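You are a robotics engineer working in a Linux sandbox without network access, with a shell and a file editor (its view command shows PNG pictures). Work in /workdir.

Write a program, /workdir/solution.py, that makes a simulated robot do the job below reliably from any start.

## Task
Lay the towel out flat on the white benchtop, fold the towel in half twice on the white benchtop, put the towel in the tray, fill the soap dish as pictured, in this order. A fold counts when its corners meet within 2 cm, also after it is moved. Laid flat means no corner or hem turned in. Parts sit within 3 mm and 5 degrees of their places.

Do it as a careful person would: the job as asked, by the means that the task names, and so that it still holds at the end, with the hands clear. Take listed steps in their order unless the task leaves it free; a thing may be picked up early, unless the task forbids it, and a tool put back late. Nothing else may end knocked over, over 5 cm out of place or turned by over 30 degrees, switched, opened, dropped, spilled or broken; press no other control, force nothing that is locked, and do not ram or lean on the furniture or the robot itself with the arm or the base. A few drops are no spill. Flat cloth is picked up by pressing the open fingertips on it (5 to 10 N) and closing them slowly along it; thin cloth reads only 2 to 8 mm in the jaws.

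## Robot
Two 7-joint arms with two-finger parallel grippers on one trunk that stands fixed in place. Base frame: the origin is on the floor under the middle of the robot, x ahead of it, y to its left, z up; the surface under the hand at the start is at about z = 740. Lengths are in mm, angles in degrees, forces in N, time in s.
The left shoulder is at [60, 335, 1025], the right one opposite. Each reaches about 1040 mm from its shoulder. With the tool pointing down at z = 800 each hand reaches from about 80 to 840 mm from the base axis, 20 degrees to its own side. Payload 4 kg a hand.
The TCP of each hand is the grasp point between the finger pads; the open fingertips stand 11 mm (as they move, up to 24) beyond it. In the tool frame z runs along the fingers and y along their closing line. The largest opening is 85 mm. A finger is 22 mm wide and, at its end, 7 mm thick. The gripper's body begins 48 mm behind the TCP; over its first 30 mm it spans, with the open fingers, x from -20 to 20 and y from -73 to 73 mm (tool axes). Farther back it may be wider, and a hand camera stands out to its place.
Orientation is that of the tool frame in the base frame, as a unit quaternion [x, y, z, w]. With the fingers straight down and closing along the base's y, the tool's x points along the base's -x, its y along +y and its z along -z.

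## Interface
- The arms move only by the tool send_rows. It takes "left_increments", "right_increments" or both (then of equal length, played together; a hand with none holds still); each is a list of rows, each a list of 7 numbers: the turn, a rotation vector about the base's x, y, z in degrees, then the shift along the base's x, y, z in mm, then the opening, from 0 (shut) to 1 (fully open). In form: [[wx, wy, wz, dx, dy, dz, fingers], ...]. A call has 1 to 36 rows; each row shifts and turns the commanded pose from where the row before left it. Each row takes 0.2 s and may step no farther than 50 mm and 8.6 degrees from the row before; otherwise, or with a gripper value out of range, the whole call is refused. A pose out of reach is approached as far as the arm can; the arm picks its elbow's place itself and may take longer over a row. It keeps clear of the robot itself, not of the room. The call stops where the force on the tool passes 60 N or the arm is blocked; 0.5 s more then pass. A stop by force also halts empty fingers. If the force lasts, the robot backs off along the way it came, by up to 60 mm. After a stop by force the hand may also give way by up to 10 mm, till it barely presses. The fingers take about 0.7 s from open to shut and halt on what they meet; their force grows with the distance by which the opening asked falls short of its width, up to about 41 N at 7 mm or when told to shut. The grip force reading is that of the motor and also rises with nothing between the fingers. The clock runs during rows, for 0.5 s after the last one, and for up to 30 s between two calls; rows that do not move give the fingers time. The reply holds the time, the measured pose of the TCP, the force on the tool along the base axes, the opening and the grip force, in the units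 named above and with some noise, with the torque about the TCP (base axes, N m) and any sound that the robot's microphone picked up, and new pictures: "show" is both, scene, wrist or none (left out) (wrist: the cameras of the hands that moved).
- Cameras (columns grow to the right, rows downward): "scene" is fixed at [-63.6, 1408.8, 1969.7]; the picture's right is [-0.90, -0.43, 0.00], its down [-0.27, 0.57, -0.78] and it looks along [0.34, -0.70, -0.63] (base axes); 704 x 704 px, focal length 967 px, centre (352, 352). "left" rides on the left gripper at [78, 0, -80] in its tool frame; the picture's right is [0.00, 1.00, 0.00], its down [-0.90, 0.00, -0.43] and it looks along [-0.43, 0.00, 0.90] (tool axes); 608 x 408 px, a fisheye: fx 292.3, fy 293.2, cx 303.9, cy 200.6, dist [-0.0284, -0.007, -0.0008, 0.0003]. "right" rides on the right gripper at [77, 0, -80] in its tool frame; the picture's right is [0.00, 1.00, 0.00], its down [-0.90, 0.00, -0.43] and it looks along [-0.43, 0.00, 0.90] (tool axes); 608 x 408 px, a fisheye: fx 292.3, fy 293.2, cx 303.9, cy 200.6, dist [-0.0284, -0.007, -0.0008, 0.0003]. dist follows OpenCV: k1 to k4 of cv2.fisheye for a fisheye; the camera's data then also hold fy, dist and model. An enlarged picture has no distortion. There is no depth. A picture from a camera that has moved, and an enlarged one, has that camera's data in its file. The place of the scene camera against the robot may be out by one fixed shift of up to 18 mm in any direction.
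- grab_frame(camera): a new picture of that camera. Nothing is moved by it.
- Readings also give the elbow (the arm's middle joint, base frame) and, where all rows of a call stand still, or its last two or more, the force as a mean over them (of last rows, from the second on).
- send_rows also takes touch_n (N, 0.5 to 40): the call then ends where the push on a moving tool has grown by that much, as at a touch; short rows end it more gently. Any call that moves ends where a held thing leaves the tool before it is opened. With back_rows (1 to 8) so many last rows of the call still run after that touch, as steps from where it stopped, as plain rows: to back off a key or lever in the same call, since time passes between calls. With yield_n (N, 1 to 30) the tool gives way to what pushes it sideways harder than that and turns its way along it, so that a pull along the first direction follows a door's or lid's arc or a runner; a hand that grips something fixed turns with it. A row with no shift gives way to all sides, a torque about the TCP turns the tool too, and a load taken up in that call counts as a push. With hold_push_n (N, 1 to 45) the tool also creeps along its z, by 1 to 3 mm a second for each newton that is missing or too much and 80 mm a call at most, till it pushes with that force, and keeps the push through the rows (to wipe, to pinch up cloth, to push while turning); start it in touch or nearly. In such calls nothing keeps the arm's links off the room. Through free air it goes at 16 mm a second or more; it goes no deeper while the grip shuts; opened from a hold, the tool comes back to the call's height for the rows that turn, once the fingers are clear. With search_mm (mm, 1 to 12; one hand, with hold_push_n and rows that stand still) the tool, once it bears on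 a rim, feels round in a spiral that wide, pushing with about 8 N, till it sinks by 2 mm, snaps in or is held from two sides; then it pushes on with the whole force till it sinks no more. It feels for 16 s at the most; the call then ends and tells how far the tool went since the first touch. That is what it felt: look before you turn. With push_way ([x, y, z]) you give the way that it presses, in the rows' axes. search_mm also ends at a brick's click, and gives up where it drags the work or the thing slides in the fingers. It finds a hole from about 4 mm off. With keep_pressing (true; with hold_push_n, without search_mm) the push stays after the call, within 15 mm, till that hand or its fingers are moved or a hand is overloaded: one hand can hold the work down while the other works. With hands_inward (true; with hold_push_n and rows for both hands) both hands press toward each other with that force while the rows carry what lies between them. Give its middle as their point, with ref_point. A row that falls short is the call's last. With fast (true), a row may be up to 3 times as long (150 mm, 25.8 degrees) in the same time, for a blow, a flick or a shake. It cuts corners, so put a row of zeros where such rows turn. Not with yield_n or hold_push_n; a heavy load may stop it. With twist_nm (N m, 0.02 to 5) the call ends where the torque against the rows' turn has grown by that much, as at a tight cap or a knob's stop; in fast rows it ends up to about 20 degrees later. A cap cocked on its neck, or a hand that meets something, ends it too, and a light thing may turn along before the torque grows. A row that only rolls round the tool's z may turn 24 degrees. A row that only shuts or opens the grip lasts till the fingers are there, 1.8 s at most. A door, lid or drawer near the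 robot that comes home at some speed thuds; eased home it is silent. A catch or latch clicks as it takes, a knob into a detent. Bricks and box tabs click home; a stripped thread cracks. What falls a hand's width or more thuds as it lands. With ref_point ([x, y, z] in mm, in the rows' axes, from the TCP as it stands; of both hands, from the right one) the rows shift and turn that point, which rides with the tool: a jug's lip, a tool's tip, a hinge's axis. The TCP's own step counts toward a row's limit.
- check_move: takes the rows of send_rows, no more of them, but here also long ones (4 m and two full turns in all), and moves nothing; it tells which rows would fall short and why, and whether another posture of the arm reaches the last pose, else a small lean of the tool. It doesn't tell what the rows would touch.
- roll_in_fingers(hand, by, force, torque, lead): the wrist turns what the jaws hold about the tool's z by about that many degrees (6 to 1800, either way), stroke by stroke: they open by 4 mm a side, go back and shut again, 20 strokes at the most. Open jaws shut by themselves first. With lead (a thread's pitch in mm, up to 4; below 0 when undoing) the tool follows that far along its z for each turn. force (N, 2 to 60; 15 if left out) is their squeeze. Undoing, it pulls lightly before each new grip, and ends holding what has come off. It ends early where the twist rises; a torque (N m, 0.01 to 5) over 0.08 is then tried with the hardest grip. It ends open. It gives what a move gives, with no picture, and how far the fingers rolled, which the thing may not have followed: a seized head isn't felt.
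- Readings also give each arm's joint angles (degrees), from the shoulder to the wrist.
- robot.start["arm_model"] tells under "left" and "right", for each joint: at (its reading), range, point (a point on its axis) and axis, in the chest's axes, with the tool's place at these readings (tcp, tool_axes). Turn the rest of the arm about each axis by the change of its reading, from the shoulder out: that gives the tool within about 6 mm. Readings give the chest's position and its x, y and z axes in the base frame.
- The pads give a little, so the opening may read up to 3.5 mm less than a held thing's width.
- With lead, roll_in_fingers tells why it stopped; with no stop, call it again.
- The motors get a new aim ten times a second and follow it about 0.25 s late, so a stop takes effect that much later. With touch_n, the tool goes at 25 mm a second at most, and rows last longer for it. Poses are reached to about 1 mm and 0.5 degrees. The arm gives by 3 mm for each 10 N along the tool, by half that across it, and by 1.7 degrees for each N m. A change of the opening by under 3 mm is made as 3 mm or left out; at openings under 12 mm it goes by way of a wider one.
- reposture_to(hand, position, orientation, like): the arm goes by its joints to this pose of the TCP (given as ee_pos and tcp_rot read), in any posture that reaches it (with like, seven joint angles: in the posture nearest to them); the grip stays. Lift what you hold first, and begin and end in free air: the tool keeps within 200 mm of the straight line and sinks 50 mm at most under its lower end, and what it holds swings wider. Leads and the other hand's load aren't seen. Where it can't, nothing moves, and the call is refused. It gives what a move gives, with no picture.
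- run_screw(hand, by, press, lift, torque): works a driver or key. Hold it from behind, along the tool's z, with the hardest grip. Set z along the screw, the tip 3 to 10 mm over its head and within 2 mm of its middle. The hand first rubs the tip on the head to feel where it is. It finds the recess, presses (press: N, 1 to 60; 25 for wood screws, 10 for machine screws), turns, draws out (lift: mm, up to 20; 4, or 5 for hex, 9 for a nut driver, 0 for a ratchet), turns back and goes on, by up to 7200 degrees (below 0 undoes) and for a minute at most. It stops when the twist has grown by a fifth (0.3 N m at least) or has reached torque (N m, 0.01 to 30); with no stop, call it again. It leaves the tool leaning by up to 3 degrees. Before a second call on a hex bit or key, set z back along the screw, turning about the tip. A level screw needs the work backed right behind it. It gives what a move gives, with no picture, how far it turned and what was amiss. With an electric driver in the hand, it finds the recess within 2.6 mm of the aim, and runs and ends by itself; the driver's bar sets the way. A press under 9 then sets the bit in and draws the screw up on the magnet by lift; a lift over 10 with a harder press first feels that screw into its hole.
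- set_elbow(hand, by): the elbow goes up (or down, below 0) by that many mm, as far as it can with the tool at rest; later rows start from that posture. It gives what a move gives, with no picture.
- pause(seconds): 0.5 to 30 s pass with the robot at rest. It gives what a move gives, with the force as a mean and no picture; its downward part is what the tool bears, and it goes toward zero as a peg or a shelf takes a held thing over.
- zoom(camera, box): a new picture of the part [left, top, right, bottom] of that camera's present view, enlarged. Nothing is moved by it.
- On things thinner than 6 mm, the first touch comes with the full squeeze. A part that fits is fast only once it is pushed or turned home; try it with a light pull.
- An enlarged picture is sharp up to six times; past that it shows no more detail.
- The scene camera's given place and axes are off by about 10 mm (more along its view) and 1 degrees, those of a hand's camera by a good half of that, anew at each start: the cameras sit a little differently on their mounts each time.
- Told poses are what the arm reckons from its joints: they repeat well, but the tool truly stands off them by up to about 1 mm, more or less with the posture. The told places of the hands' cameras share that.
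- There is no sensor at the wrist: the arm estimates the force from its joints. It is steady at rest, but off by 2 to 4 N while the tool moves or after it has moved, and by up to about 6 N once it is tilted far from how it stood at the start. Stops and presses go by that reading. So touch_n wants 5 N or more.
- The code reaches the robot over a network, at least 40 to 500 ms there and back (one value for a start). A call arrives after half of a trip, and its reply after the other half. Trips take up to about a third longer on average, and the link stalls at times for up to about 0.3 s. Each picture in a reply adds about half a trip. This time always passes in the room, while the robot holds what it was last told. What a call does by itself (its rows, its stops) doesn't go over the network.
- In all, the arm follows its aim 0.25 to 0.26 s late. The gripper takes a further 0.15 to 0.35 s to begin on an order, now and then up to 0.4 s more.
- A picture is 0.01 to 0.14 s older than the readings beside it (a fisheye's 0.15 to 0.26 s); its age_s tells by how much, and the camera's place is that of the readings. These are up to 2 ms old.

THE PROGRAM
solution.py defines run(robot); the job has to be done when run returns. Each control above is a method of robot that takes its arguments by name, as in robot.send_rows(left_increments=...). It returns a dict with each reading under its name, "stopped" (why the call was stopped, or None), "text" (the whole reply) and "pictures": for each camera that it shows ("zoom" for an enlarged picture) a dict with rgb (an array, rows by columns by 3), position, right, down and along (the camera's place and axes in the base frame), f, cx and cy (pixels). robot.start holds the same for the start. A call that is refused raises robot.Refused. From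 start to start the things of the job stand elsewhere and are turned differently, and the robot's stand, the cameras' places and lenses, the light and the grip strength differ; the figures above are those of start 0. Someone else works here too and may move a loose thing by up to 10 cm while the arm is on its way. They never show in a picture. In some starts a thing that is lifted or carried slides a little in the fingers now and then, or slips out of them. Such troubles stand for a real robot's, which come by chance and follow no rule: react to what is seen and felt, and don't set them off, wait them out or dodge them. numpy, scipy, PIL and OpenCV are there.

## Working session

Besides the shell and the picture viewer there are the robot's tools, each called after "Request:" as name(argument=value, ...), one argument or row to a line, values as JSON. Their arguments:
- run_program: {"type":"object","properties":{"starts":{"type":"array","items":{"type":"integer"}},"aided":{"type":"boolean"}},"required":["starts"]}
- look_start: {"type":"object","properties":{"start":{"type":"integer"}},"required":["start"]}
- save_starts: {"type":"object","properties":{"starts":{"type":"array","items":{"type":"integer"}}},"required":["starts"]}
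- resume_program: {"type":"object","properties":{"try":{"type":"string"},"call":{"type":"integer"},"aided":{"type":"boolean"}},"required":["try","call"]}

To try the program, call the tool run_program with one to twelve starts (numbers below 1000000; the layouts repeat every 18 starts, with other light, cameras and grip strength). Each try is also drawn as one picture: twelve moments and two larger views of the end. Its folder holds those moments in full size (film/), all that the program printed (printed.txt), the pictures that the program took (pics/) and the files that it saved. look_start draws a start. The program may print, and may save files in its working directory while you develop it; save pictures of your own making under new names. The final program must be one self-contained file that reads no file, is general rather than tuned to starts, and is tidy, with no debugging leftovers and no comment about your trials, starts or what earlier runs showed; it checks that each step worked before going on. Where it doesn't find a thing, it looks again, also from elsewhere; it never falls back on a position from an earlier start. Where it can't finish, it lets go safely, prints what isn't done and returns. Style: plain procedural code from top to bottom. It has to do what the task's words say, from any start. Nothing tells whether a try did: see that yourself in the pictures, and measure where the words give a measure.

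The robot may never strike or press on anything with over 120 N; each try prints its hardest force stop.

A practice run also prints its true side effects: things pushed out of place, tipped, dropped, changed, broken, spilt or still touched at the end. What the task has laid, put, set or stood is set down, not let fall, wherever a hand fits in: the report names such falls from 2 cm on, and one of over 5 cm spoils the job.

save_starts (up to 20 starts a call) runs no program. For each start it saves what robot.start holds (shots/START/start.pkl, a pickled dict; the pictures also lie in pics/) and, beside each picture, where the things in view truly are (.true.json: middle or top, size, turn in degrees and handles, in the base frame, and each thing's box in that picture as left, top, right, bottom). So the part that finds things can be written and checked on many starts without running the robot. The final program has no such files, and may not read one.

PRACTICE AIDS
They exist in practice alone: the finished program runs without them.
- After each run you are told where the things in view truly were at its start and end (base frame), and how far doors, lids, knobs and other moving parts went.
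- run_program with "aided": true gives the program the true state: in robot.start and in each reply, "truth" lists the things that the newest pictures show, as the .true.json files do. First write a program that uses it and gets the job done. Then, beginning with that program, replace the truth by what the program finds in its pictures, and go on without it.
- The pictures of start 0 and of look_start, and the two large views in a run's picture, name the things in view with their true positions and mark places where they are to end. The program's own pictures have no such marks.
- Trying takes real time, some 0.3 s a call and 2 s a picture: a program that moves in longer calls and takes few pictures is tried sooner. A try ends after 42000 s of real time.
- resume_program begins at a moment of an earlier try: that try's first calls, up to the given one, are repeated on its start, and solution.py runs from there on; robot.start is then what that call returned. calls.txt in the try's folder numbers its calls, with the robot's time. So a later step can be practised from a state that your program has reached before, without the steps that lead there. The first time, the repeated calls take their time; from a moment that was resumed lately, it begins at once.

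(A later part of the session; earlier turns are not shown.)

```bash
cd /workdir; cat src/d_towel.py; cat src/e_run.py
```

```text
# ---------------------------------------------------------------- the towel

def work_middle():
    return vec(S['edge'] + 170, S['left end'] - 255)


def see_towel(place=None):
    """The towel's outline, its tips and its bounding rectangle."""
    clear_view()
    place = work_middle() if place is None else place
    low, high = vec(S['edge'] - 40, place[1] - 440), vec(S['edge'] + 520, place[1] + 520)
    for height in (320, 450):
        pictures = look_down(place, height)
        whole, near = (plan_view(picture, low, high, 4, 1.0) for picture in pictures)
        view = np.where(np.isnan(near), whole, near)
        outline = biggest_outline(cloth_mask(cv2.GaussianBlur(view, (0, 0), 1.0)), low, 1.0)
        if outline is not None and cv2.contourArea(outline) > 8000:
            edges = np.hypot(*slopes(view, 1.2))
            S['towel'], S['picture'], S['view'] = outline, pictures[0], (view, low)
            return dict(fit_rectangle(outline), outline=outline, corners=find_corners(outline, edges[..., 2], low),
                        edges=edges.max(-1), low=low)
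    raise GiveUp('the towel is not to be seen')


def holds_cloth(hand):
    return S['asked'][hand] == 0 and width_of(hand) > 0.9


def check_holds(hands):
    for hand in hands:
        if not holds_cloth(hand):
            raise Mishap(f'the {hand} hand does not hold the towel')


def pinch(spots, height=14.0, leans=None, press=8):
    """Press open fingertips on the cloth and close them. A spot is (place, yaw, opening, slide while closing)."""
    other = {hand: next((spots[h][0] for h in spots if h != hand), None) for hand in spots}
    level = leans is None
    leans = leans or {hand: lean_at(hand, spots[hand][0], other[hand]) for hand in spots}
    goals = {hand: (vec(*place, height), yaw, leans[hand], width, level)
             for hand, (place, yaw, width, _) in spots.items()}
    apart = {hand: (tip + vec(0, 70 * SIDE[hand] * (len(spots) - 1), 60), *rest) for hand, (tip, *rest) in goals.items()}
    if len(spots) == 2 and length(other['left'] - other['right']) < 170:
        travel(apart, clear=90)
        move({hand: [(*hand_pose(hand, *goal), None)] for hand, goal in goals.items()}, step=30)
    else:
        travel(goals, clear=90)
    for hand in spots:
        for _ in range(3):
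            shift([hand], vec(0, 0, -4 - tip_of(hand)[2]), step=5, touch_n=6)
            if tip_of(hand)[2] < 22:
                break
    shut = {hand: [(pose(hand)[0] + vec(*spots[hand][3], 0), None, 0)] for hand in spots}
    if move(shut, rows=7, rest=2, hold_push_n=press, push_way=DOWN):
        grip(spots, 0, rows=2, rest=2)
    check_holds(spots)


def corner_spot(hand, corner, way, later_turn=0.0, deeper=0.0):
    """How to pinch a corner with the fingers closing along the hem that runs the given way."""
    hem = max(corner['legs'], key=lambda leg: leg @ way)
    inward = across(hem) * np.sign(across(hem) @ corner['inward'])
    width = PINCH + deeper
    place = corner['point'] + hem * (6 + width / 2) + inward * (INSET + deeper / 2)
    return place, yaw_to_close(hand, place, hem, later_turn), width, hem * (width / 2 - 3)


def carry(stations, step=45.0, **options):
    """Take held cloth through stations, each a dict of hand: (tip, yaw)."""
    paths = {hand: [] for hand in stations[0]}
    for station in stations:
        for hand, (tip, yaw) in station.items():
            other = next((station[h][0] for h in station if h != hand), None)
            paths[hand].append((*hand_pose(hand, tip, yaw, lean_at(hand, tip, other)), None))
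    stopped = move(paths, step, **options)
    check_holds(paths)
    return stopped


def release(hands, outward=0):
    """Open and rise. With outward, the hands part as they open, which smooths out what they had gathered."""
    slide = PINCH / 2 * outward
    move({hand: [(pose(hand)[0] + [0, SIDE[hand] * slide, 0], None, PINCH + 4)] for hand in hands},
         rows=5, rest=1)
    shift(hands, vec(0, 0, 50), step=20)


def clear_view():
    """The left hand goes out of the way, unless it holds the towel."""
    if not holds_cloth('left') and length(tip_of('left') - parked('left')[0]) > 50:
        travel({'left': parked('left')})


def laying_curve(hang, drag, last):
    """The path that keeps hanging cloth taut as it lands: how far the grip is from its goal, and how high."""
    curve = [(hang + drag, hang + 5)]
    for share in (0.03, 0.1, 0.2, 0.35, 0.5, 0.7):
        pull, hanging = 0.8 * share * hang, (1 - share) * hang
        ahead = share * hang + pull * np.arcsinh(hanging / pull)
        height = np.hypot(hanging, pull) - pull
        curve.append((hang - ahead + drag * height / hang, max(height, last + 8)))
    return curve + [(0, last)]


def draw_flat(holds, way, hang, drag, last=7.0):
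    """Lower hanging cloth while drawing it along way. A hold is a hand's last place and its yaw."""
    def station(back, height):
        return {hand: (vec(*(place - way * back), height), yaw) for hand, (place, yaw) in holds.items()}

    carry([station(hang + drag + 15, hang + 55), station(hang + drag + 15, hang + 30)], 35)
    carry([station(*point) for point in laying_curve(hang, drag, last)], 30)


def farthest_tip(towel, place):
    return max(towel['corners'], key=lambda corner: length(corner['point'] - place) + 25 * corner['sure'])


def draw_out(corner, misses):
    """Hang the towel from the left hand and draw it out, so that its lowest corner lies bare. The hand holds on."""
    travel({'right': parked('right')})
    sideways = across(corner['point'] - SHOULDER['left'][:2])
    hem = max(corner['legs'], key=lambda leg: abs(leg @ sideways))
    pinch({'left': corner_spot('left', corner, hem, deeper=min(8 * misses, 24))}, 65)
    start, yaw, middle = tip_of('left'), yaw_of('left'), work_middle()
    carry([{'left': (start + [0, 0, 60], yaw)}, {'left': (vec(*(start[:2] + middle) / 2, 260), yaw)},
           {'left': (vec(*middle, 500), 150)}])
    draw_flat({'left': (vec(middle[0], S['left end'] + 130), 150)}, vec(0, 1), DIAGONAL - 30, 85, last=42)


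def lay_by_two(hang, way, widest, top):
    """Hang the towel from both hands, pull it taut between them, and draw it out along way."""
    left, right = tip_of('left')[:2], tip_of('right')[:2]
    start, bearing = (left + right) / 2, heading(left - right)
    turn = wrap(90 - bearing)
    yaws = {hand: yaw_of(hand) for hand in HANDS}
    slack = min(length(left - right), widest - 40) - 15

    def holds(middle, share, apart):
        return {hand: (middle + SIDE[hand] * apart / 2 * along(bearing + turn * share), yaws[hand] + turn * share)
                for hand in HANDS}

    def station(middle, height, share):
        return {hand: (vec(*place, height), yaw) for hand, (place, yaw) in holds(middle, share, slack).items()}

    carry([station(start, 60, 0), station((start + work_middle()) / 2, top / 2, 0)]
          + [station(work_middle(), top, share) for share in np.linspace(0, 1, 2 + int(abs(turn) / 30))])
    taut = shift(['right'], vec(0, slack - widest, 0), step=5, touch_n=6)
    span = length(tip_of('left') - tip_of('right')) - (14 if taut else 0)
    end = work_middle() + way * (SHORT / 2 - 9 if hang > 250 else 95)
    draw_flat(holds(end, 1, span), way, hang, 100 if way[0] > 0 else 35)
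    return span


def spread(corners, places):
    """Pinch these ends of a long hem (the left hand may hold its end already) and lay the towel out from it."""
    hem = unit(places['left'] - places['right'])
    turn = wrap(90 - heading(hem))
    surest = max(corners.values(), key=lambda corner: corner['sure'])
    way = vec(np.sign(across(hem) @ surest['inward']), 0)
    top = SHORT + 40 if len(corners) == 2 and min(c['sure'] for c in corners.values()) > 0.3 else 440
    pinch({hand: corner_spot(hand, corner, -SIDE[hand] * hem, turn) for hand, corner in corners.items()}, 25)
    lay_by_two(SHORT - INSET, way, LONG - 45, top)
    S['drawn'] = way[0]
    release(HANDS, 1)


def untangle(towel, misses):
    """Find a corner, then the one opposite, then one next to them, and lay the towel out by a long hem."""
    tips = [corner for corner in towel['corners'] if within_grasp(corner)] or towel['corners']
    near = [corner for corner in tips if corner['point'][1] > work_middle()[1] - 90] or tips
    tail = max(near, key=lambda corner: corner['sure'] + 0.001 * corner['point'][1])
    for _ in range(3):
        if holds_cloth('left'):
            release(['left'])
        draw_out(tail, misses)
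        held = tip_of('left')[:2]
        tail = farthest_tip(see_towel(), held)
        if length(tail['point'] - held) > 385:
            break
    pinch({'right': corner_spot('right', tail, unit(held - tail['point']))}, 25)
    lay_by_two(240, vec(-1, 0), DIAGONAL - 48, 380)
    held, other = tip_of('left')[:2], tip_of('right')[:2]
    release(['right'])
    towel = see_towel()
    tips = [corner for corner in towel['corners'] if corner['sure'] > 0.25 and corner['point'][0] > held[0] + 110]

    def hem_end(corner):
        return max((held, other), key=lambda end: length(end - corner['point']))

    apex = max(tips, key=lambda c: edge_share(towel, c['point'], hem_end(c)) + 0.2 * c['sure'], default=None)
    if apex and hem_end(apex) is held:
        spread({'right': apex}, {'left': held, 'right': apex['point']})
        return
    release(['left'])
    if apex:
        tail = min(towel['corners'], key=lambda corner: length(corner['point'] - other + (0, 30)) - 130 * corner['sure'])
        spread({'left': apex, 'right': tail}, {'left': apex['point'], 'right': tail['point']})


def four_corners(towel):
    """The tips nearest to the corners of the bounding rectangle, in turn round it, starting along a long side."""
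    u, v = towel['way'] * towel['size'][1] / 2, across(towel['way']) * towel['size'][0] / 2
    return [min(towel['corners'], key=lambda corner: length(corner['point'] - towel['middle'] - place))
            for place in (u + v, v - u, -u - v, u - v)]


def is_flat(towel):
    corners = four_corners(towel)
    sides = [length(a['point'] - b['point']) for a, b in zip(corners, corners[1:] + corners[:1])]
    return (cv2.contourArea(towel['outline']) > 0.935 * SHORT * LONG and all(c['square'] for c in corners)
            and all(0.92 * full < side < full + 8 for side, full in zip(sides, (LONG, SHORT) * 2)))


def within_grasp(corner):
    """Whether a corner lies on the bare bench, clear of the tray."""
    point = corner['point']
    return (S['edge'] + 2 < point[0] < S['edge'] + 370
            and cv2.pointPolygonTest(tray_outline(), tuple(map(float, point)), True) < -12)


def best_hem(towel):
    """The two bare corners that most surely end a long hem, by hand, or None. Not the hem held last, if it can be helped."""
    corners = [corner for corner in towel['corners'] if within_grasp(corner)]
    hems = []
    for a in corners:
        for b in corners:
            hem = a['point'] - b['point']
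            straight = min(max(leg @ unit(hem) * sign for leg in c['legs']) for c, sign in ((a, -1), (b, 1)))
            if hem[1] > 0 and straight > 0.93 and LONG - 45 < length(hem) < LONG + 6:
                fresh = (a['inward'][0] + b['inward'][0]) * S['drawn'] > 0
                bare = min(edge_share(towel, a['point'], b['point']), edge_share(towel, b['point'], a['point']))
                hems.append((min(a['sure'], b['sure']) * bare ** 3 * (2.5 if fresh else 1), {'left': a, 'right': b}))
    merit, hem = max(hems, key=lambda hem: hem[0], default=(0, None))
    return hem if merit > 0.2 else None


def put_towel_down():
    """After a mishap: whichever hands still hold the towel lay it on the bench and let go."""
    holding = [hand for hand in HANDS if holds_cloth(hand)]
    empty = [hand for hand in HANDS if hand not in holding]
    if empty:
        grip(empty, 50, rows=2)
        travel({hand: parked(hand) for hand in empty})
    if holding:
        middle = np.mean([tip_of(hand) for hand in holding], axis=0)
        if middle[2] > 30 or middle[1] > S['left end']:
            shift(holding, vec(0, 0, max(0, 120 - middle[2])), step=30, touch_n=25)
            shift(holding, vec(*(work_middle() - middle[:2]), 0), step=30, touch_n=25)
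            shift(holding, vec(0, 0, 30 - min(tip_of(hand)[2] for hand in holding)), step=30, touch_n=25)
        release(holding)
    for hand in HANDS:
        travel({hand: parked(hand)})
        take_posture(hand, parked(hand))


# ---------------------------------------------------------------- folding

FOLD = dict(bias=3.0, short=44.0, aside=2.0, tilt=65.0, spread=26.0)


def crease_pose(point, way, yaw, lean, tilt):
    """TCP pose with the shut fingertips at point. The wrist leans across way by lean and leads along it by tilt."""
    turn = (Rotation.from_rotvec(vec(*across(way), 0) * tilt, degrees=True)
            * Rotation.from_rotvec(vec(*way, 0) * -lean, degrees=True)
            * Rotation.from_euler('yz', [180, heading(way) + yaw], degrees=True))
    return point + [0, 0, BENCH + tilt / 6.5] - turn.apply([0, 0, finger_reach(0)]), turn


def take_crease(way):
    """Note how the hands hold a crease that is to be drawn along way. Gives the crease's middle."""
    middle = (tip_of('left') + tip_of('right'))[:2] / 2
    S['crease'] = {hand: ((tip_of(hand)[:2] - middle) @ across(way),
                          90 + 180 * round(wrap(yaw_of(hand) - heading(way) - 90) / 180),
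                          np.degrees(np.arcsin(pose(hand)[1].apply([0, 0, -1])[:2] @ across(way)))) for hand in HANDS}
    return middle


def carry_crease(stations, way, step):
    """Move both hands with the crease they hold. A station is its middle, its height and the share of TILTS."""
    move({hand: [(*crease_pose(vec(*(place + across(way) * aside), height), way, yaw, lean, share * TILTS[hand]), None)
                 for place, height, share in stations] for hand, (aside, yaw, lean) in S['crease'].items()}, step)
    check_holds(HANDS)


def line_end(towel, start, way):
    """Where a line from a point on the towel leaves its outline."""
    points = start + np.arange(0, 420.0)[:, None] * way
    return ([start] + [p for p in points if cv2.pointPolygonTest(towel['outline'], tuple(map(float, p)), False) > 0])[-1]


def folding_leans(middle):
    """The hands' leans for folding a strip that lies here, and by how much the arms then stay within reach."""
    def margin(leans):
        poses = [(hand, *crease_pose(vec(*(middle + (-53 * SIDE[hand], y)), 10), vec(0, -1), 90, leans[hand], tilt))
                 for hand in HANDS for y, tilt in ((175, 0), (-156, TILTS[hand]))]
        return min(reach_margin(hand, position, turn.apply([0, 0, 1])) for hand, position, turn in poses)

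    choices = [{'right': far, 'left': far - apart} for apart in (FOLD['spread'] + 8, FOLD['spread']) for far in (6, 10, 3, 0, -3)]
    leans = max(choices, key=lambda leans: min(margin(leans), 12))
    return leans, margin(leans)


def folding_place():
    """Where the strip is to lie: near the front edge and the tray, as far as both arms reach it."""
    places = [vec(S['edge'] + 92 + dx, S['left end'] - 220 - dy) for dy in range(0, 100, 10) for dx in range(0, 80, 10)]
    return max(places, key=lambda place: min(folding_leans(place)[1], 6))


def fold_lengthwise(towel):
    """Pinch both ends of the long middle line, so that the halves hang together, and lay them down."""
    a, b, c, d = (corner['point'] for corner in four_corners(towel))
    line = unit(a + d - b - c) * np.sign((a + d - b - c)[1])
    middle = (a + b + c + d) / 4 - across(line) * FOLD['bias']
    places = {hand: line_end(towel, middle, SIDE[hand] * line) - SIDE[hand] * line * 17 for hand in HANDS}
    pinch({hand: (place, yaw_to_close(hand, place, across(line), 90 - heading(line)), 28, vec(0, 0))
           for hand, place in places.items()})
    carry_crease([(take_crease(across(line)), SHORT / 2 + 35, 0)], across(line), 20)
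    way, hang, drag = vec(-1, 0), SHORT / 2 - 12, 40
    end = folding_place() + way * 63
    carry_crease([(end - way * (hang + drag), hang + 55, 0)], way, 35)
    carry_crease([(end - way * back, height, 0) for back, height in laying_curve(hang, drag, 7)], way, 25)
    move({hand: [(pose(hand)[0] + vec(*way * 12, 0), None, 40)] for hand in HANDS}, rows=5, rest=1)
    shift(HANDS, vec(*way * 8, 60), step=20)


def fold_across(towel):
    """Pinch the strip's left end and turn it over onto the right end.

    The right hand, at the loose corners, leans far over as it lands: that keeps its two layers level with each other.
    """
    way = -towel['way'] * np.sign(towel['way'][1])
    outward = {hand: -SIDE[hand] * across(way) for hand in HANDS}
    sides = {hand: line_end(towel, towel['middle'] - way * 165, outward[hand]) - outward[hand] * 22 for hand in HANDS}
    leans = folding_leans(towel['middle'])[0]
    pinch({hand: (line_end(towel, sides[hand], -way) + way * 25, 270 + heading(way), 42, way * 16) for hand in HANDS},
          20, {hand: across(way) * leans[hand] for hand in HANDS})
    start = take_crease(way)
    corners = [line_end(towel, towel['middle'] + way * 165, outward[hand]) for hand in HANDS]
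    end = np.mean([line_end(towel, corner - outward[hand] * 22, way) for hand, corner in zip(HANDS, corners)], axis=0)
    end += across(way) * FOLD['aside'] - way * FOLD['short']
    carry_crease([(start + way * 15, 45, 0), (start + (end - start) * 0.25, 110, 0),
                  (start + (end - start) * 0.55, 160, 0.3)], way, 25)
    carry_crease([(end - way * 70, 100, 0.8), (end - way * 15, 40, 1), (end, 20, 1)], way, 20)
    move({hand: [(pose(hand)[0] + [0, 0, TILTS[hand] / 5], None, 38)] for hand in HANDS}, rows=5, rest=1)
    move({hand: [(pose(hand)[0] - pose(hand)[1].apply([0, 0, 60]) + [0, 0, 15], None, None)] for hand in HANDS}, 12)
    move({hand: [(pose(hand)[0] + vec(-40, 40 * SIDE[hand], 60), None, None)] for hand in HANDS})
    S['loose'] = unit(way + across(way))


def press_on(hand, place, yaw, width):
    travel({hand: (vec(*place, 40), yaw, vec(0, 0), width, True)}, clear=75)
    if not shift([hand], vec(0, 0, -44), step=5, touch_n=6):
        raise Mishap(f'the {hand} hand feels nothing under it')


def slide_towel(place, way, by, turn=0.0):
    """Press on the towel at a place, with the fingers open along way, and slide it over the bench."""
    press_on('right', place, yaw_to_close('right', place, way, turn), 70)
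    position, rotation = pose('right')
    move({'right': [(position + vec(*by, 0), Rotation.from_euler('z', turn, degrees=True) * rotation, None)]},
         step=10, rows=int(abs(turn) / 3) + 1, hold_push_n=5, push_way=DOWN)
    shift(['right'], vec(0, 0, 80), step=20)


def sweep(hand, first, last, press, slide):
    """Press on the cloth while the jaws go from one opening to another and the hand slides along."""
    here = pose(hand)[0]
    path = [(here + vec(*slide * share, finger_reach(width) - finger_reach(first)), None, width)
            for share, width in np.linspace((0, first), (1, last), 15)[1:]]
    if move({hand: path}, rest=2, hold_push_n=press, push_way=DOWN):
        grip([hand], last, rows=3, rest=2)


def loose_corner(towel):
    """The corner of the twice folded towel where its four corners lie, and the ways of its long and short side there."""
    ways = [way * np.sign(way @ S['loose']) for way in (towel['way'], across(towel['way']))]
    return towel['middle'] + ways[0] * towel['size'][1] / 2 + ways[1] * towel['size'][0] / 2, *ways


def see_tray():
    """Look at the tray, and at the towel in or beside it."""
    towel = see_towel(S['tray'][0] - (60, 180))
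    S['tray'] = find_tray(S['picture'], S['tray'][0] - 300, S['tray'][0] + 300) or S['tray']
    return towel


def put_in_tray(towel):
    """Gather all four layers beside their corners, draw the towel into the tray and spread the gather out again."""
    corner, lengthwise, crosswise = loose_corner(towel)
    way = unit(lengthwise + crosswise)
    place = corner - way * 78
    beyond = length(place - SHOULDER['left'][:2]) - 700
    if beyond > 0:
        slide_towel(place, way, vec(0, 1.4 * beyond + 25))
        return
    bearing = S['tray'][1]
    goal_way = along(bearing + wrap(heading(way) - heading(lengthwise)))
    end = S['tray'][0] + along(bearing) * 98 + across(along(bearing)) * 76 * np.sign(across(lengthwise) @ way) - goal_way * 45
    turn = wrap(heading(goal_way) - heading(way))
    yaw = yaw_to_close('left', place, way, turn)
    travel({'right': parked('right')})
    press_on('left', place, yaw, 85)
    sweep('left', 85, 0, 8, vec(0, 0))
    check_holds(['left'])
    S['loose'], S['towel at'] = goal_way, 'tray'

    def station(place, height, share=1):
        return (*hand_pose('left', vec(*place, height), yaw + turn * share), None)

    start = end - goal_way * 150
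    move({'left': [station(place - way * back, height, 0) for back, height in ((10, 60), (60, 140), (100, 245))]
          + [station((place - way * 100 + start) / 2, 255, 0.5), station(start, 250)]}, 25)
    check_holds(['left'])
    move({'left': [station(end + goal_way * (18 - back), height + 14) for back, height in laying_curve(150, 12, 40)]}, 20)
    move({'left': [station(end + goal_way * 8, 40), station(end, 32)]}, 10)
    shift(['left'], vec(0, 0, -28), step=5, touch_n=6)
    sweep('left', 16, 85, 5, goal_way * -33)
    shift(['left'], vec(0, 0, 110), step=20)


def has_size(towel, shortest, longest):
    """Whether the towel's outline is a well filled rectangle with sides between these."""
    return (np.all(shortest < towel['size']) and np.all(towel['size'] < longest)
            and cv2.contourArea(towel['outline']) > 0.85 * np.prod(towel['size']))


def lies_in_tray(towel):
    middle, bearing = S['tray']
    reach = np.abs((towel['outline'] - middle) @ np.c_[along(bearing), across(along(bearing))]).max(0)
    return np.all(reach < (134, 109))


def put_towel_away():
    """Look at the towel and do the step that it is ready for. A step that went wrong leads back to laying it flat."""
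    folds, misses = 0, 0
    for _ in range(ROUNDS):
        try:
            towel = see_tray() if S['towel at'] == 'tray' else see_towel()
            if folds == 2 and has_size(towel, (148, 195), (176, 222)):
                if lies_in_tray(towel):
                    return
                if S['towel at'] == 'bench':
                    see_tray()
                put_in_tray(towel)
            elif folds >= 1 and has_size(towel, (150, 390), (170, 410)):
                skew = wrap(90 - heading(towel['way']), 180)
                if abs(skew) > 12 or length(towel['middle'] - folding_place()) > 25:
                    slide_towel(towel['middle'], towel['way'], folding_place() - towel['middle'], skew)
                else:
                    folds = 2
                    fold_across(towel)
            elif is_flat(towel):
                folds = 1
                fold_lengthwise(towel)
            else:
                folds, S['towel at'] = 0, 'bench'
                hem = best_hem(towel)
                if hem:
                    spread(hem, {hand: corner['point'] for hand, corner in hem.items()})
                else:
                    untangle(towel, misses)
            misses = 0
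        except Mishap:
            misses += 1
            put_towel_down()
    raise GiveUp('the towel is not folded and in the tray')


# ---------------------------------------------------------------- the job

def get_ready():
    take_posture('left', parked('left'))
    take_posture('right', (vec(450, -200, 400), 180, vec(-13, 0), 85, False))
    survey()
    find_parts()
    calibrate()
    survey()
    S['left end'] = float(tray_outline()[:, 1].min())
    find_parts()
    S['dish home'] = S['parts']['dish']


def stand_clear():
    """Set down whatever is still held and take the hands away."""
    try:
        if S['held']:
            let_go_of_part()
        if any(holds_cloth(hand) for hand in HANDS):
            put_towel_down()
        travel({hand: parked(hand) for hand in HANDS})
    except (Mishap, S['robot'].Refused) as trouble:
        print('The hands could not be taken clear:', trouble)


def run(robot):
    S.clear()
    S.update({'robot': robot, 'reply': robot.start, 'asked': {hand: 85.0 for hand in HANDS}, 'mount': np.zeros(6),
              'edge': 1000.0, 'parts': {}, 'fitted': [], 'held': None, 'drawn': -1, 'towel at': 'bench'})
    to_do = ['towel', *FILLING]
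    try:
        get_ready()
        make_room()
        put_towel_away()
        to_do.remove('towel')
        put_dish_back()
        for name in FILLING:
            fit_part(name)
            to_do.remove(name)
    except (GiveUp, Mishap, robot.Refused) as trouble:
        print(f"Stopped: {trouble}. Not in place: {', '.join(to_do)}.")
    stand_clear()
```

```bash
cd /workdir; cat dev/x5b.py; echo ------; cat dev/st.py; echo ------; cat dev/dbg.py; echo -----; cat dev/x1.py; echo ----; cat dev/build.sh; echo ----; cat dev/last.sh; echo ----; cat dev/mock.py; echo ---; cat dev/story.py; cat dev/sheet.py
```

```text
def ends(towel):
    cs = sorted(four_corners(towel), key=lambda c: c['point'][0])
    near, far = ({h: max(pair, key=lambda c: SIDE[h] * c['point'][1])['point'] for h in HANDS} for pair in (cs[:2], cs[2:]))
    return near, far
def turn_over(starts, goals, way, leans, yaws, width, tilt=0, first=None):
    pinch({h: (starts[h] + way * (4 + width / 2), yaws[h], width, way * (width / 2 - 4)) for h in HANDS}, 20, first, 12)
    starts = {h: tip_of(h)[:2] for h in HANDS}
    top = 0.45 * length(goals['left'] - starts['left']) + 10
    def st(*pts): return {h: [(*hand_pose(h, vec(*(starts[h] + (goals[h] - starts[h]) * s), z), yaws[h], leans[h] + way * tilt * s, level=not tilt), None) for s, z in pts] for h in HANDS}
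    move(st((.04, 40), (.25, .8 * top), (.5, top)), 25); check_holds(HANDS)
    move(st((.75, .7 * top), (.95, 38), (1, 18)), 20); snap('landed', 110)
    grip(HANDS, width - 2, rows=5, rest=1)
    move({h: [(pose(h)[0] - pose(h)[1].apply([0, 0, 60]), None, None)] for h in HANDS}, 12)
    move({h: [(pose(h)[0] + vec(-40, 40 * SIDE[h], 50), None, None)] for h in HANDS})
def fold1(towel, short=45, shear=7, slack=0):
    near, far = ends(towel)
    hem = unit(near['left'] - near['right']); fhem = unit(far['left'] - far['right']); way = -across(fhem)
    span = length(near['left'] - near['right']) - 36 - slack
    starts = {h: near[h] - SIDE[h] * hem * 18 for h in HANDS}
    goals = {h: (far['left'] + far['right']) / 2 + fhem * (SIDE[h] * span / 2 - shear) - way * short for h in HANDS}
    turn_over(starts, goals, way, {h: vec(0, 0) for h in HANDS}, {h: yaw_to_close(h, starts[h], way) for h in HANDS}, 36)
def slide2(towel):
    way = towel['way'] * np.sign(towel['way'][1])
    places = {h: towel['middle'] + SIDE[h] * way * 140 for h in HANDS}
    goals = {h: folding_place() + (0, SIDE[h] * 140) for h in HANDS}
    yaws = {h: yaw_to_close(h, places[h], way) for h in HANDS}
    travel({h: (vec(*places[h], 25), yaws[h], lean_at(h, places[h]), 70, True) for h in HANDS}, clear=75)
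    for h in HANDS: shift([h], vec(0, 0, -29), step=5, touch_n=6)
    spin = Rotation.from_euler('z', 90 - heading(way), degrees=True)
    move({h: [(pose(h)[0] + vec(*(goals[h] - places[h]), 0), spin * pose(h)[1], None)] for h in HANDS}, step=12, hold_push_n=5, push_way=DOWN)
    shift(HANDS, vec(0, 0, 80), step=20)
def fold2(towel, short=(48, 54), aside=2, tilt=10):
    way = -towel['way'] * np.sign(towel['way'][1])
    outward = {h: -SIDE[h] * across(way) for h in HANDS}
    def end(h, s): return line_end(towel, line_end(towel, towel['middle'] + s * way * 165, outward[h]) - outward[h] * 22, s * way)
    leans = folding_leans(towel['middle'])[0]
    starts = {h: end(h, -1) for h in HANDS}
    goals = {h: end(h, 1) + across(way) * aside - way * short[h == 'right'] for h in HANDS}
    turn_over(starts, goals, way, {h: across(way) * leans[h] for h in HANDS}, {h: 270 + heading(way) for h in HANDS}, 44, tilt, {h: across(way) * leans[h] - way * 3 * (h == 'right') for h in HANDS})
    S['loose'] = unit(way + across(way))
def trial(t, kind, press):
    corner, lengthwise, crosswise = loose_corner(t)
    way = unit(lengthwise + crosswise) if kind == 'diag' else lengthwise if kind == 'long' else crosswise
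    place = corner - way * 80 if kind == 'diag' else corner - way * 66 - (crosswise if kind == 'long' else lengthwise) * 34
    press_on('right', place, yaw_to_close('right', place, way), 85)
    sweep('right', 85, 0, press, vec(0, 0)); log('closed', hands())
    shift(['right'], vec(*-way * 12, 45), step=15); snap('%s%d' % (kind, press), 50); shift(['right'], vec(*way * 12, -40), step=15); shift(['right'], vec(0, 0, -8), step=4, touch_n=6)
    sweep('right', 16, 85, 5, way * 0)
    shift(['right'], vec(0, 0, 70), step=20); tell('free')
def run(robot):
    restore(robot, 7)
    try:
        t = see_towel(); fold2(t)
        t = see_towel()
        for kind, press in (('diag', 16), ('long', 16), ('diag', 8), ('cross', 16)): trial(t, kind, press)
        see_towel()
    except Exception as e:
        log(repr(e), hands(), S['reply']['left_joint angles'], S['reply']['right_joint angles']); print(repr(e))
------
STATES = {
 7: dict(edge=374, R=-462, L=256, mount=(5.7,-3.1,-5.0,0.30,0.49,0.61), white=(0.06,0.10), tray=((703,390),9.3), parts={'soap':(587,-416),'grid':(683,-415),'loofah':(539,-339),'dish':(434,-329),'lid':(808,-343)}),
 15: dict(edge=326, R=-414, L=296, mount=(-6.5,1.73,11.8,-0.12,0.16,0.13), white=(-0.01,0.05), tray=((520,444),16.6), parts={'soap':(628,-370),'grid':(412,-292),'loofah':(475,-346),'dish':(380,-370),'lid':(574,-288)}),
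}
def restore(robot, k):
    d = STATES[k]; ID[0] = 's%d' % k
    S.update(robot=Spy(robot), reply=robot.start, asked={h: min(85., float(robot.start[h + '_width'])) for h in HANDS}, fitted=[], held=None, drawn=-1)
    S.update({'edge': d['edge'], 'right end': d['R'], 'left end': d['L'], 'mount': vec(*d['mount']), 'white': vec(*d['white']), 'tray': (vec(*d['tray'][0]), d['tray'][1]), 'towel at': 'bench'})
    S['parts'] = {n: vec(*p) for n, p in d['parts'].items()}; S['dish home'] = S['parts']['dish']
def tell(tag):
    S['robot'].zoom(camera='scene', box=[200, 200, 500, 500]); log('SNAP 0', tag, TRUTH['towel']['own_corners'], hands())
------


# ======== dev harness
import pickle, traceback, functools
LOG = open('log.txt', 'w')
NM = {'soap': 'round soap', 'grid': 'drain grid', 'loofah': 'loofah pad', 'dish': 'soap dish', 'lid': 'dish lid'}
def fmt(v):
    if isinstance(v, dict): return '{' + ' '.join('%s:%s' % (k, fmt(x)) for k, x in v.items() if k not in ('rgb', 'outline', 'corners', 'legs', 'flaws', 'edges', 'low')) + '}' if 'rgb' not in v else 'pic'
    if isinstance(v, np.ndarray) and v.size > 12: return 'arr'
    if isinstance(v, (list, tuple, np.ndarray)): return '(' + ','.join(fmt(x) for x in v) + ')'
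    if isinstance(v, (float, np.floating)): return '%.2f' % v if abs(v) < 3 else '%.1f' % v if abs(v) < 100 else '%.0f' % v
    if isinstance(v, Rotation): return 'R'
    return str(v)
def log(*a):
    LOG.write('%6.1f #%d ' % (S.get('reply', {}).get('clock', 0), CALLS[0]) + ' '.join(x if isinstance(x, str) else fmt(x) for x in a) + '\n'); LOG.flush()
ID = ['']; TRUTH = {}; CALLS = [0]; VIEWS = [0]
class Spy:
    def __init__(self, robot): self.r = robot; self.start = robot.start; self.Refused = robot.Refused; self.see(robot.start)
    def see(self, r):
        for t in r.get('truth', []) or []: TRUTH[t['name']] = t
    def __getattr__(self, n):
        f = getattr(self.r, n)
        def g(**k):
            r = f(**k); self.see(r)
            if n != 'grab_frame': CALLS[0] += 1
            if r.get('stopped') and 'touch_n' not in k: log('STOP', r['stopped'])
            return r
        return g
def hands():
    r = S['reply']
    return ' '.join('%s%s w%.1f F%s' % (h[0].upper(), fmt(tip_of(h)), width_of(h), fmt([int(x) for x in r[h + '_ft_force']])) for h in HANDS)
def spy(name, show_args=True, show_hands=False):
    f = globals()[name]
    def g(*a, **k):
        if show_args == 2: log('>', name, a)
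        try: r = f(*a, **k)
        except Exception as e:
            if not getattr(e, 'seen', 0): log('!!', name, repr(e), hands(), S['reply']['left_joint angles'], S['reply']['right_joint angles']); e.seen = 1
            raise
        if show_args != 2: log(name, a if show_args else '', '->', r, hands() if show_hands else '')
        return r
    globals()[name] = g
def towel_hook():
    f = globals()['see_towel']
    def g(*a, **k):
        t = f(*a, **k); view, low = S['view']; T = TRUTH.get('towel', {})
        G = np.nan_to_num(view); im = np.exp(np.stack([G[..., 2] - G[..., 1], G[..., 2], G[..., 2] + G[..., 0]], -1)) - 10
        im = im.clip(0, 255).astype(np.uint8)[::-1, ::-1].copy(); H, W = im.shape[:2]
        px = lambda p: (int(W - 1 - (p[1] - low[1])), int(H - 1 - (p[0] - low[0])))
        for i, c in enumerate(T.get('own_corners', [])): cv2.circle(im, px(c), 4, (255, 0, 0), 1); cv2.putText(im, 'c%d' % i + (' z%d' % (c[2] - 740) if c[2] > 745 else ''), (px(c)[0] + 6, px(c)[1] + 22), 0, .55, (255, 0, 0), 2)
        for c in t['corners']: cv2.putText(im, '%.2f' % c['sure'], (px(c['point'])[0] + 6, px(c['point'])[1] - 6), 0, .6, (0, 110, 0), 2)
        cv2.putText(im, '%s v%d t%d %s gap%.0f' % (ID[0], VIEWS[0], S['reply']['clock'], fmt(t['size']), t['gap']), (150, 25), 0, .8, (0, 0, 255), 2)
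        cv2.imwrite('v%02d.jpg' % VIEWS[0], im[30:, 130:-100] if 0 else im[:, 130:-100])
        pickle.dump(dict(view=view.astype(np.float16), low=low, truth=T, left=tip_of('left'), holds=holds_cloth('left'), edge=S['edge'], tray=S['tray']), open('v%02d.pkl' % VIEWS[0], 'wb'))
        log('VIEW', VIEWS[0], 'size', t['size'], 'gap', cv2.contourArea(t['outline']) / np.prod(t['size']), 'true', T.get('own_corners'), T.get('lies_open'), [(c['point'], c['sure']) for c in t['corners'] if c['sure'] > .1]); VIEWS[0] += 1
        return t
    globals()['see_towel'] = g
towel_hook()
for n in ['pinch', 'lay_by_two', 'is_flat']: spy(n, True, True)
for n in ['measure', 'fit_mount']: spy(n, n == 'measure')
for n in ['move_part', 'insert_part', 'spread', 'untangle', 'draw_out', 'put_towel_down', 'release']: spy(n, 2)
for n in ['pick_part', 'offset_in_hand']: spy(n, True, True)
spy('carry', False, True)
def layout(robot):
    p = np.array(robot.start['left_ee_pos'][:2])
    T = {t['name']: t for t in robot.start.get('truth', [])}
    if 'towel' not in T: return -1
    return {573:0, 638:1, 572:2, 570:3, 469:4, 444:5, 628:6, 538:7, 627:8, 532:9, 585:10, 555:11, 452:12, 513:13, 500:14, 554:15, 355:16, 511:17}.get(int(T['towel']['centre'][0]), -1)
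SNAP = [0]
def snap(tag, half=85):
    sc = S.get('scene') or S.setdefault('scene', S['robot'].grab_frame(camera='scene')['pictures']['scene']); hs = [h for h in HANDS if S['asked'][h] < 60] or ['left']
    p = np.mean([tip_of(h) for h in hs], 0); p[2] = BENCH + p[2] / 2 + 20
    r = np.array([sc['right'], sc['down'], sc['along']]) @ (p - sc['position']); c = np.clip(352 + sc['f'] * r[:2] / r[2], half, 704 - half)
    im = S['robot'].zoom(camera='scene', box=[int(c[0] - half), int(c[1] - half), int(c[0] + half), int(c[1] + half)])['pictures']['zoom']['rgb']
    im = cv2.resize(im[..., ::-1], (500, 500), interpolation=cv2.INTER_AREA); cv2.putText(im, '%s %d %s' % (ID[0], SNAP[0], tag), (5, 25), 0, .9, (0, 0, 255), 2)
    cv2.imwrite('s%02d.jpg' % SNAP[0], im); T = TRUTH.get('towel', {}); log('SNAP', SNAP[0], tag, T.get('own_corners'), T.get('lies_open'), hands(), S['reply']['left_joint angles'], S['reply']['right_joint angles']); SNAP[0] += 1
def snap_after(name):
    f = globals()[name]
    def g(*a, **k):
        r = f(*a, **k)
        if S.get('snap'): snap(name)
        return r
    globals()[name] = g
for n in ['carry_crease']: snap_after(n)

-----
for n in ['fold_lengthwise', 'fold_across', 'put_in_tray', 'slide_towel']: spy(n, 2)
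for n in ['sits_in_dish', 'lies_in_tray']: spy(n)
for n in ['sweep', 'carry_crease']: spy(n, False, True)
ROUNDS = 14
real_run, real_room = run, make_room
def make_room():
    log('ready', S['edge'], S['right end'], S['left end'], S['parts'], S['tray'], S['white']); real_room(); log('room', S['parts'])
def run(robot):
    ID[0] = 's%d' % layout(robot)
    try: real_run(Spy(robot))
    except Exception: log(traceback.format_exc()); raise
    log('END', {n: t.get('centre', t.get('middle', t.get('top'))) for n, t in TRUTH.items() if n in NM.values()})
----
cat src/a_vision.py src/b_motion.py src/c_parts.py src/d_towel.py src/e_run.py ${1:+dev/dbg.py dev/$1.py} > solution.py
python -m pyflakes solution.py 2>/dev/null || python -c "import ast;ast.parse(open('solution.py').read())"
----
R=${1:-$(ls -d runs/* | tail -1)}; date; python - $R <<'P'
import sys,re,numpy as np
for l in open(sys.argv[1]+'/log.txt'):
    l=l.rstrip()
    m=re.search(r'(SNAP \d+ \w+|VIEW \d+ size \S+ gap \S+) (?:true )?(\(\(.*?\)\))',l)
    if m:
        C=np.array(eval(m.group(2))); D=np.linalg.norm(C[:,None,:2]-C[None,:,:2],axis=2)
        print(l[:6],m.group(1),'max%d'%D.max(),C[:,:2].mean(0).astype(int),' '.join('%d,%d,z%d'%(*(c[:2]-C[:,:2].mean(0)),c[2]-740) for c in C),*re.findall(r'([\d.]+\) w[\d.]+)',l))
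    elif '> ' in l and '->' not in l: pass
    else: print(re.sub(r' F\(.*?\)','',re.sub(r'\(\{left.*-> None','',l))[:230])
P
cd $R; python ../../dev/mont.py ../../view/m.png ${2:-5} ${3:-330} $(ls s[0-9]*.jpg v0[1-9].jpg 2>/dev/null)
----
import pickle, json, sys, glob
src=''.join(open(f).read() for f in sorted(glob.glob('src/*.py')))
exec(src)
def log(*a): pass
def hands(): return ''
class Mock:
    class Refused(Exception): pass
    def __init__(s,k):
        s.start=pickle.load(open(f'shots/{k}/start.pkl','rb')); s.t=0; s.worst=0; s.near=999; s.lean=0; s.minx=999
        s.P={h:hand_pose(h,(400,300*SIDE[h],300),180) for h in HANDS}; s.w={h:85. for h in HANDS}
    def reply(s,stopped=None):
        r=dict(stopped=stopped,clock=s.t)
        for h in HANDS: r[h+'_ee_pos']=list(s.P[h][0]); r[h+'_tcp_rot']=list(s.P[h][1].as_quat()); r[h+'_width']=max(s.w[h],4)
        return r
    def send_rows(s,**k):
        n=len(k.get('left_increments') or k.get('right_increments')); assert 1<=n<=36
        for i in range(n):
            s.t+=.2
            for h in HANDS:
                if h+'_increments' not in k: continue
                r=np.array(k[h+'_increments'][i]); assert length(r[:3])<=8.6 and length(r[3:6])<=50 and 0<=r[6]<=1,r
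                p,R=s.P[h]; p=p+r[3:6]; R=Rotation.from_rotvec(r[:3],degrees=True)*R; s.P[h]=(p,R); s.w[h]=85*r[6]
                wr=p-R.apply([0,0,310]); s.worst=max(s.worst,length(wr-SHOULDER[h])); s.lean=max(s.lean,np.degrees(np.arccos(-R.as_matrix()[2,2].clip(-1,1)))); s.minx=min(s.minx,wr[0])
                if 'touch_n' in k and r[5]<0 and (p+R.apply([0,0,finger_reach(s.w[h])]))[2]<BENCH+4: return s.reply('touch')
            seg=[[s.P[h][0]-s.P[h][1].apply([0,0,d]) for d in (0,100,200,310)] for h in HANDS]
            s.near=min(s.near,min(length(a-b) for a in seg[0] for b in seg[1]))
        s.t+=.5
        return s.reply()
def corner(p,a,b): return dict(point=np.array(p,float),legs=(along(a),along(b)),inward=unit(along(a)+along(b)),sure=1.)
def setup(k):
    T={t['name']:t for t in json.load(open(f'shots/{k}/pics/000_scene.true.json'))['things']}
    for f in ('left','right'): T.update({t['name']:t for t in json.load(open(f'shots/{k}/pics/000_{f}.true.json'))['things']})
    S.clear(); S['edge']=T['white benchtop']['top'][0]-375; m=Mock(k)
    S['towel at']='bench'; S.update(robot=m,reply=m.reply(),asked={h:85. for h in HANDS},parts={},fitted=[],held=None,drawn=-1); S['dish home']=vec(*T['soap dish']['centre'][:2])
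    S['tray']=(vec(*T['wash tray']['top'][:2]),wrap(T['wash tray']['yaw']+90,180)); S['left end']=float(tray_outline()[:,1].min()); S['right end']=T['white benchtop']['top'][1]-525
    return m,T
def rep(m,tag):
    o='%s r%.0f n%.0f l%.0f x%.0f'%(tag,m.worst,m.near,m.lean,m.minx); m.worst=0; m.near=999; m.lean=0; m.minx=999; return o
if __name__=='__main__':
  for k in range(18):
    m,T=setup(k); M=work_middle(); o=[]
    travel({h:parked(h) for h in HANDS})
    look=lambda: (grip(HANDS,40),clear_view(),travel({'right':(vec(M[0]-50,M[1],320),180,vec(-13,0),85,False)}))
    def rect(c,a,b,w):
        u=along(w); P=[c+u*i*b/2+across(u)*j*a/2 for i,j in ((1,1),(1,-1),(-1,-1),(-1,1))]
        return dict(middle=c,way=u,size=vec(a,b),corners=[corner(p,0,90) for p in P],outline=np.float32(P))
    look(); rep(m,''); fold_lengthwise(rect(M+(5,-8),300,400,93)); o.append(rep(m,'f1')); P=folding_place(); l,mg=folding_leans(P)
    o.append('dx%d dy%d %s m%d'%(P[0]-S['edge']-92,S['left end']-220-P[1],list(l.values()),mg))
    look(); rep(m,''); fold_across(rect(P,155,400,91)); o.append(rep(m,'f2')); c=P-(0,98)
    look(); rep(m,''); put_in_tray(rect(c,158,205,92))
    if S['towel at']=='bench':
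        o.append('slid'); c=c+(0,1.4*(length(c+(79,-102)-78*unit(vec(1,-1))-SHOULDER['left'][:2])-700)+25); look(); put_in_tray(rect(c,158,205,92))
    o.append(rep(m,S['towel at']))
    print(k,' | '.join(o),int(m.t))
---
import sys,re,glob,numpy as np
for run in sys.argv[1:]:
  for d in sorted(glob.glob('runs/%s*'%run)):
    out=[]; last=''
    for l in open(d+'/log.txt'):
        m=re.search(r'VIEW (\d+) size \((\S+),(\S+)\) gap (\S+) true (\(\(.*?\)\)) (\S+)',l)
        if m:
            C=np.array(eval(m.group(5))); o='v%s'%m.group(1)
            if last in('fold_lengthwise','fold_across','put_in_tray','slide_towel'):
                o+='[%sx%s f%s '%m.group(2,3,4); D=np.linalg.norm(C[:,None,:2]-C[None,:,:2],axis=2)
                if last=='fold_lengthwise' or (last=='slide_towel' and D.max()>300):
                    P=[sorted(p,key=lambda c:-c[2]) for p in (sorted(C,key=lambda c:-c[1])[:2],sorted(C,key=lambda c:-c[1])[2:])]
                    o+=' '.join('%d,%d,z%d'%(*(p[0]-p[1])[:2],p[0][2]-740) for p in P)+']'
                else:
                    Z=C[np.argsort(-C[:,2])]; o+='MAX%d '%D.max()+' '.join('%d,%d,z%d'%(*(c-Z[3])[:2],c[2]-740) for c in Z[:3])+']'
            else: o+='(%s)'%m.group(6)
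            out.append(o); last=''; continue
        m=re.search(r'#\d+ > (\w+)',l)
        if m:
            n=m.group(1)
            if n in('fold_lengthwise','fold_across','put_in_tray','slide_towel'): last=n
            s={'untangle':'U','spread':'S','fold_lengthwise':'\n   F1','fold_across':'F2','put_in_tray':'TRAY','slide_towel':'slide','insert_part':'i','move_part':'m'}.get(n)
            if s: out.append(s)
        m=re.search(r'!! (\w+) \w+\(.(.*?).\)',l)
        if m: out.append('!!'+m.group(2).replace('the ','').replace('hand did not get there: ','')[:42]+';')
        if 'sits_in_dish' in l and 'False' in l: out.append('NOTSEEN')
    print(d[5:],' '.join(out))
import sys, glob, cv2, numpy as np
run=sys.argv[1]; ks=sys.argv[2].split(','); w=int(sys.argv[3]) if len(sys.argv)>3 else 250; n=int(sys.argv[4]) if len(sys.argv)>4 else 8
rows=[]
for k in ks:
    ims=[cv2.imread(f) for f in sorted(glob.glob(f'runs/{run}_start{k}/v*.jpg'))]
    out=[]
    for i,im in enumerate(ims):
        im=im[90:,50:-20].copy(); im=cv2.resize(im,(w,int(im.shape[0]*w/im.shape[1])),interpolation=cv2.INTER_AREA); cv2.putText(im,f's{k} v{i}',(3,14),0,.5,(0,0,255),2); out.append(im)
    if not out: continue
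    while len(out)%n: out.append(np.zeros_like(out[0]))
    for i in range(0,len(out),n): rows.append(np.hstack([cv2.resize(o,out[0].shape[1::-1]) for o in out[i:i+n]]))
cv2.imwrite('view/m.png',np.vstack(rows))
```

```bash
cd /workdir; python dev/story.py 027; ls runs | grep 027; python dev/sheet.py 027 0,1,3 230 8
```

```text
027_start1 m m m v0(0.29) U v1(0.34) v2(0.51) S v3(0.88) U v4(0.41) v5(0.52) S !!right hand does not hold towel; v6(0.26) U v7(0.40) v8(0.48) S v9(0.80) U v10(0.32) v11(0.51) S v12(0.99) 
   F1 v13[157x404 f0.95 8,0,z11 6,2,z10] F2 v14[158x208 f0.92 MAX21 -3,21,z28 6,7,z24 5,2,z9] v15(0.26) TRAY slide v16[157x209 f0.93 MAX20 -1,20,z25 6,5,z21 6,3,z10] v17(0.26) TRAY v18[198x224 f0.79 MAX156 -15,-2,z23 -3,4,z21 -83,-131,z10] U v19(0.40) v20(0.30) v21(0.40) v22(0.33) v23(0.32) U v24(0.30) v25(0.49) S v26(0.55) U v27(0.36) v28(0.60) v29(0.61) U v30(0.29) v31(0.42) S v32(0.45) U v33(0.51) v34(0.54) S v35(0.55) U v36(0.44) !!right hand does not hold towel;
027_start11 m !!dish is not in fingers; m m m m v0(0.28) U v1(0.26) v2(0.40) v3(0.35) v4(0.49) S !!left hand does not hold towel; v5(0.22) U v6(0.41) v7(0.34) !!right hand does not hold towel; v8(0.33) U v9(0.32) v10(0.34) v11(0.29) v12(0.43) S v13(0.49) U v14(0.33) v15(0.44) S v16(0.96) S v17(0.99) 
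   F1 v18[153x411 f0.91 -14,9,z7 48,3,z8] S v19(0.50) U v20(0.40) !!right hand does not hold towel; v21(0.30) U v22(0.19) v23(0.37) v24(0.44) v25(0.54) S v26(0.94) S v27(0.99) 
   F1 v28[156x403 f0.94 -25,-2,z9 -7,1,z12] F2 v29[171x209 f0.90 MAX36 -36,0,z28 -12,17,z25 -7,0,z12] v30(0.28) TRAY v31[191x229 f0.81 MAX152 -15,128,z19 -50,143,z15 -20,151,z11] U v32(0.39) v33(0.36) v34(0.39) v35(0.51) S
027_start12 m m m !!grid is not in fingers; m v0(0.27) U v1(0.39) v2(0.46) S v3(0.56) U v4(0.46) !!left stopped in row 4 (right han; v5(0.32) U v6(0.33) v7(0.37) S v8(0.86) S v9(0.96) S v10(0.92) S v11(0.98) 
   F1 v12[159x402 f0.93 3,1,z8 3,2,z8] F2 v13[156x210 f0.93 MAX20 2,20,z29 4,0,z18 2,2,z8] v14(0.26) TRAY slide v15[155x208 f0.93 MAX19 3,18,z27 4,-1,z16 3,2,z8] v16(0.26) TRAY v17[202x335 f0.64 MAX309 82,261,z17 110,257,z9 -94,24,z3] U v18(0.47) v19(0.61) S v20(0.99) 
   F1 v21[157x403 f0.96 4,1,z8 8,4,z7] F2 !!left out of reach; v22[225x246 f0.65 MAX234 -160,-92,z27 -50,-223,z7 -57,-227,z3] U v23(0.50) v24(0.45) v25(0.50) S
027_start15 m m m v0(0.29) U v1(0.28) v2(0.50) S v3(0.60) U v4(0.52) v5(0.55) S v6(0.97) 
   F1 v7[160x402 f0.93 7,1,z10 7,1,z9] F2 v8[155x208 f0.95 MAX25 7,25,z29 11,7,z21 7,2,z9] v9(0.26) TRAY v10[173x207 f0.88 MAX23 -23,-2,z31 -10,4,z25 -5,1,z18] m i i !!loofah is not in fingers; NOTSEEN i i i
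027_start16 m m m !!loofah is not in fingers; m m !!right out of reach; m !!right out of reach; m !!right out of reach; m !!right out of reach; m !!right out of reach; m !!right out of reach; m !!right out of reach; m !!right out of reach;
027_start7 m m m v0(0.28) U v1(0.41) v2(0.51) S v3(0.99) 
   F1 v4[159x400 f0.93 4,0,z8 3,4,z10] F2 !!left out of reach; v5[159x400 f0.93 MAX397 1,-393,z10 4,0,z8 -2,-397,z3] F2 !!left out of reach; v6[160x401 f0.93 MAX397 1,-393,z10 4,0,z8 -2,-397,z3] F2 !!left out of reach; v7[160x400 f0.93 MAX397 1,-393,z10 4,0,z8 -2,-397,z3] F2 !!left out of reach; v8[159x400 f0.93 MAX397 1,-393,z10 4,0,z8 -2,-397,z3] F2 !!left out of reach; v9[159x401 f0.93 MAX397 1,-393,z10 4,0,z8 -2,-397,z3] F2 !!left out of reach; v10[159x400 f0.93 MAX397 1,-393,z10 4,0,z8 -2,-397,z3] F2 !!left out of reach; v11[159x400 f0.93 MAX397 1,-393,z10 4,0,z8 -2,-397,z3] F2 !!left out of reach; v12[160x400 f0.93 MAX397 1,-393,z10 4,0,z8 -2,-397,z3] F2 !!left out of reach; v13[159x400 f0.93 MAX397 1,-393,z10 4,0,z8 -2,-397,z3] F2 !!left out of reach; v14[159x400 f0.93 MAX397 1,-393,z10 4,0,z8 -2,-397,z3] F2 !!left out of reach; v15[159x400 f0.93 MAX397 1,-393,z10 4,0,z8 -2,-397,z3] F2 !!left out of reach;
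027_start1
027_start11
027_start12
027_start15
027_start16
027_start7
```

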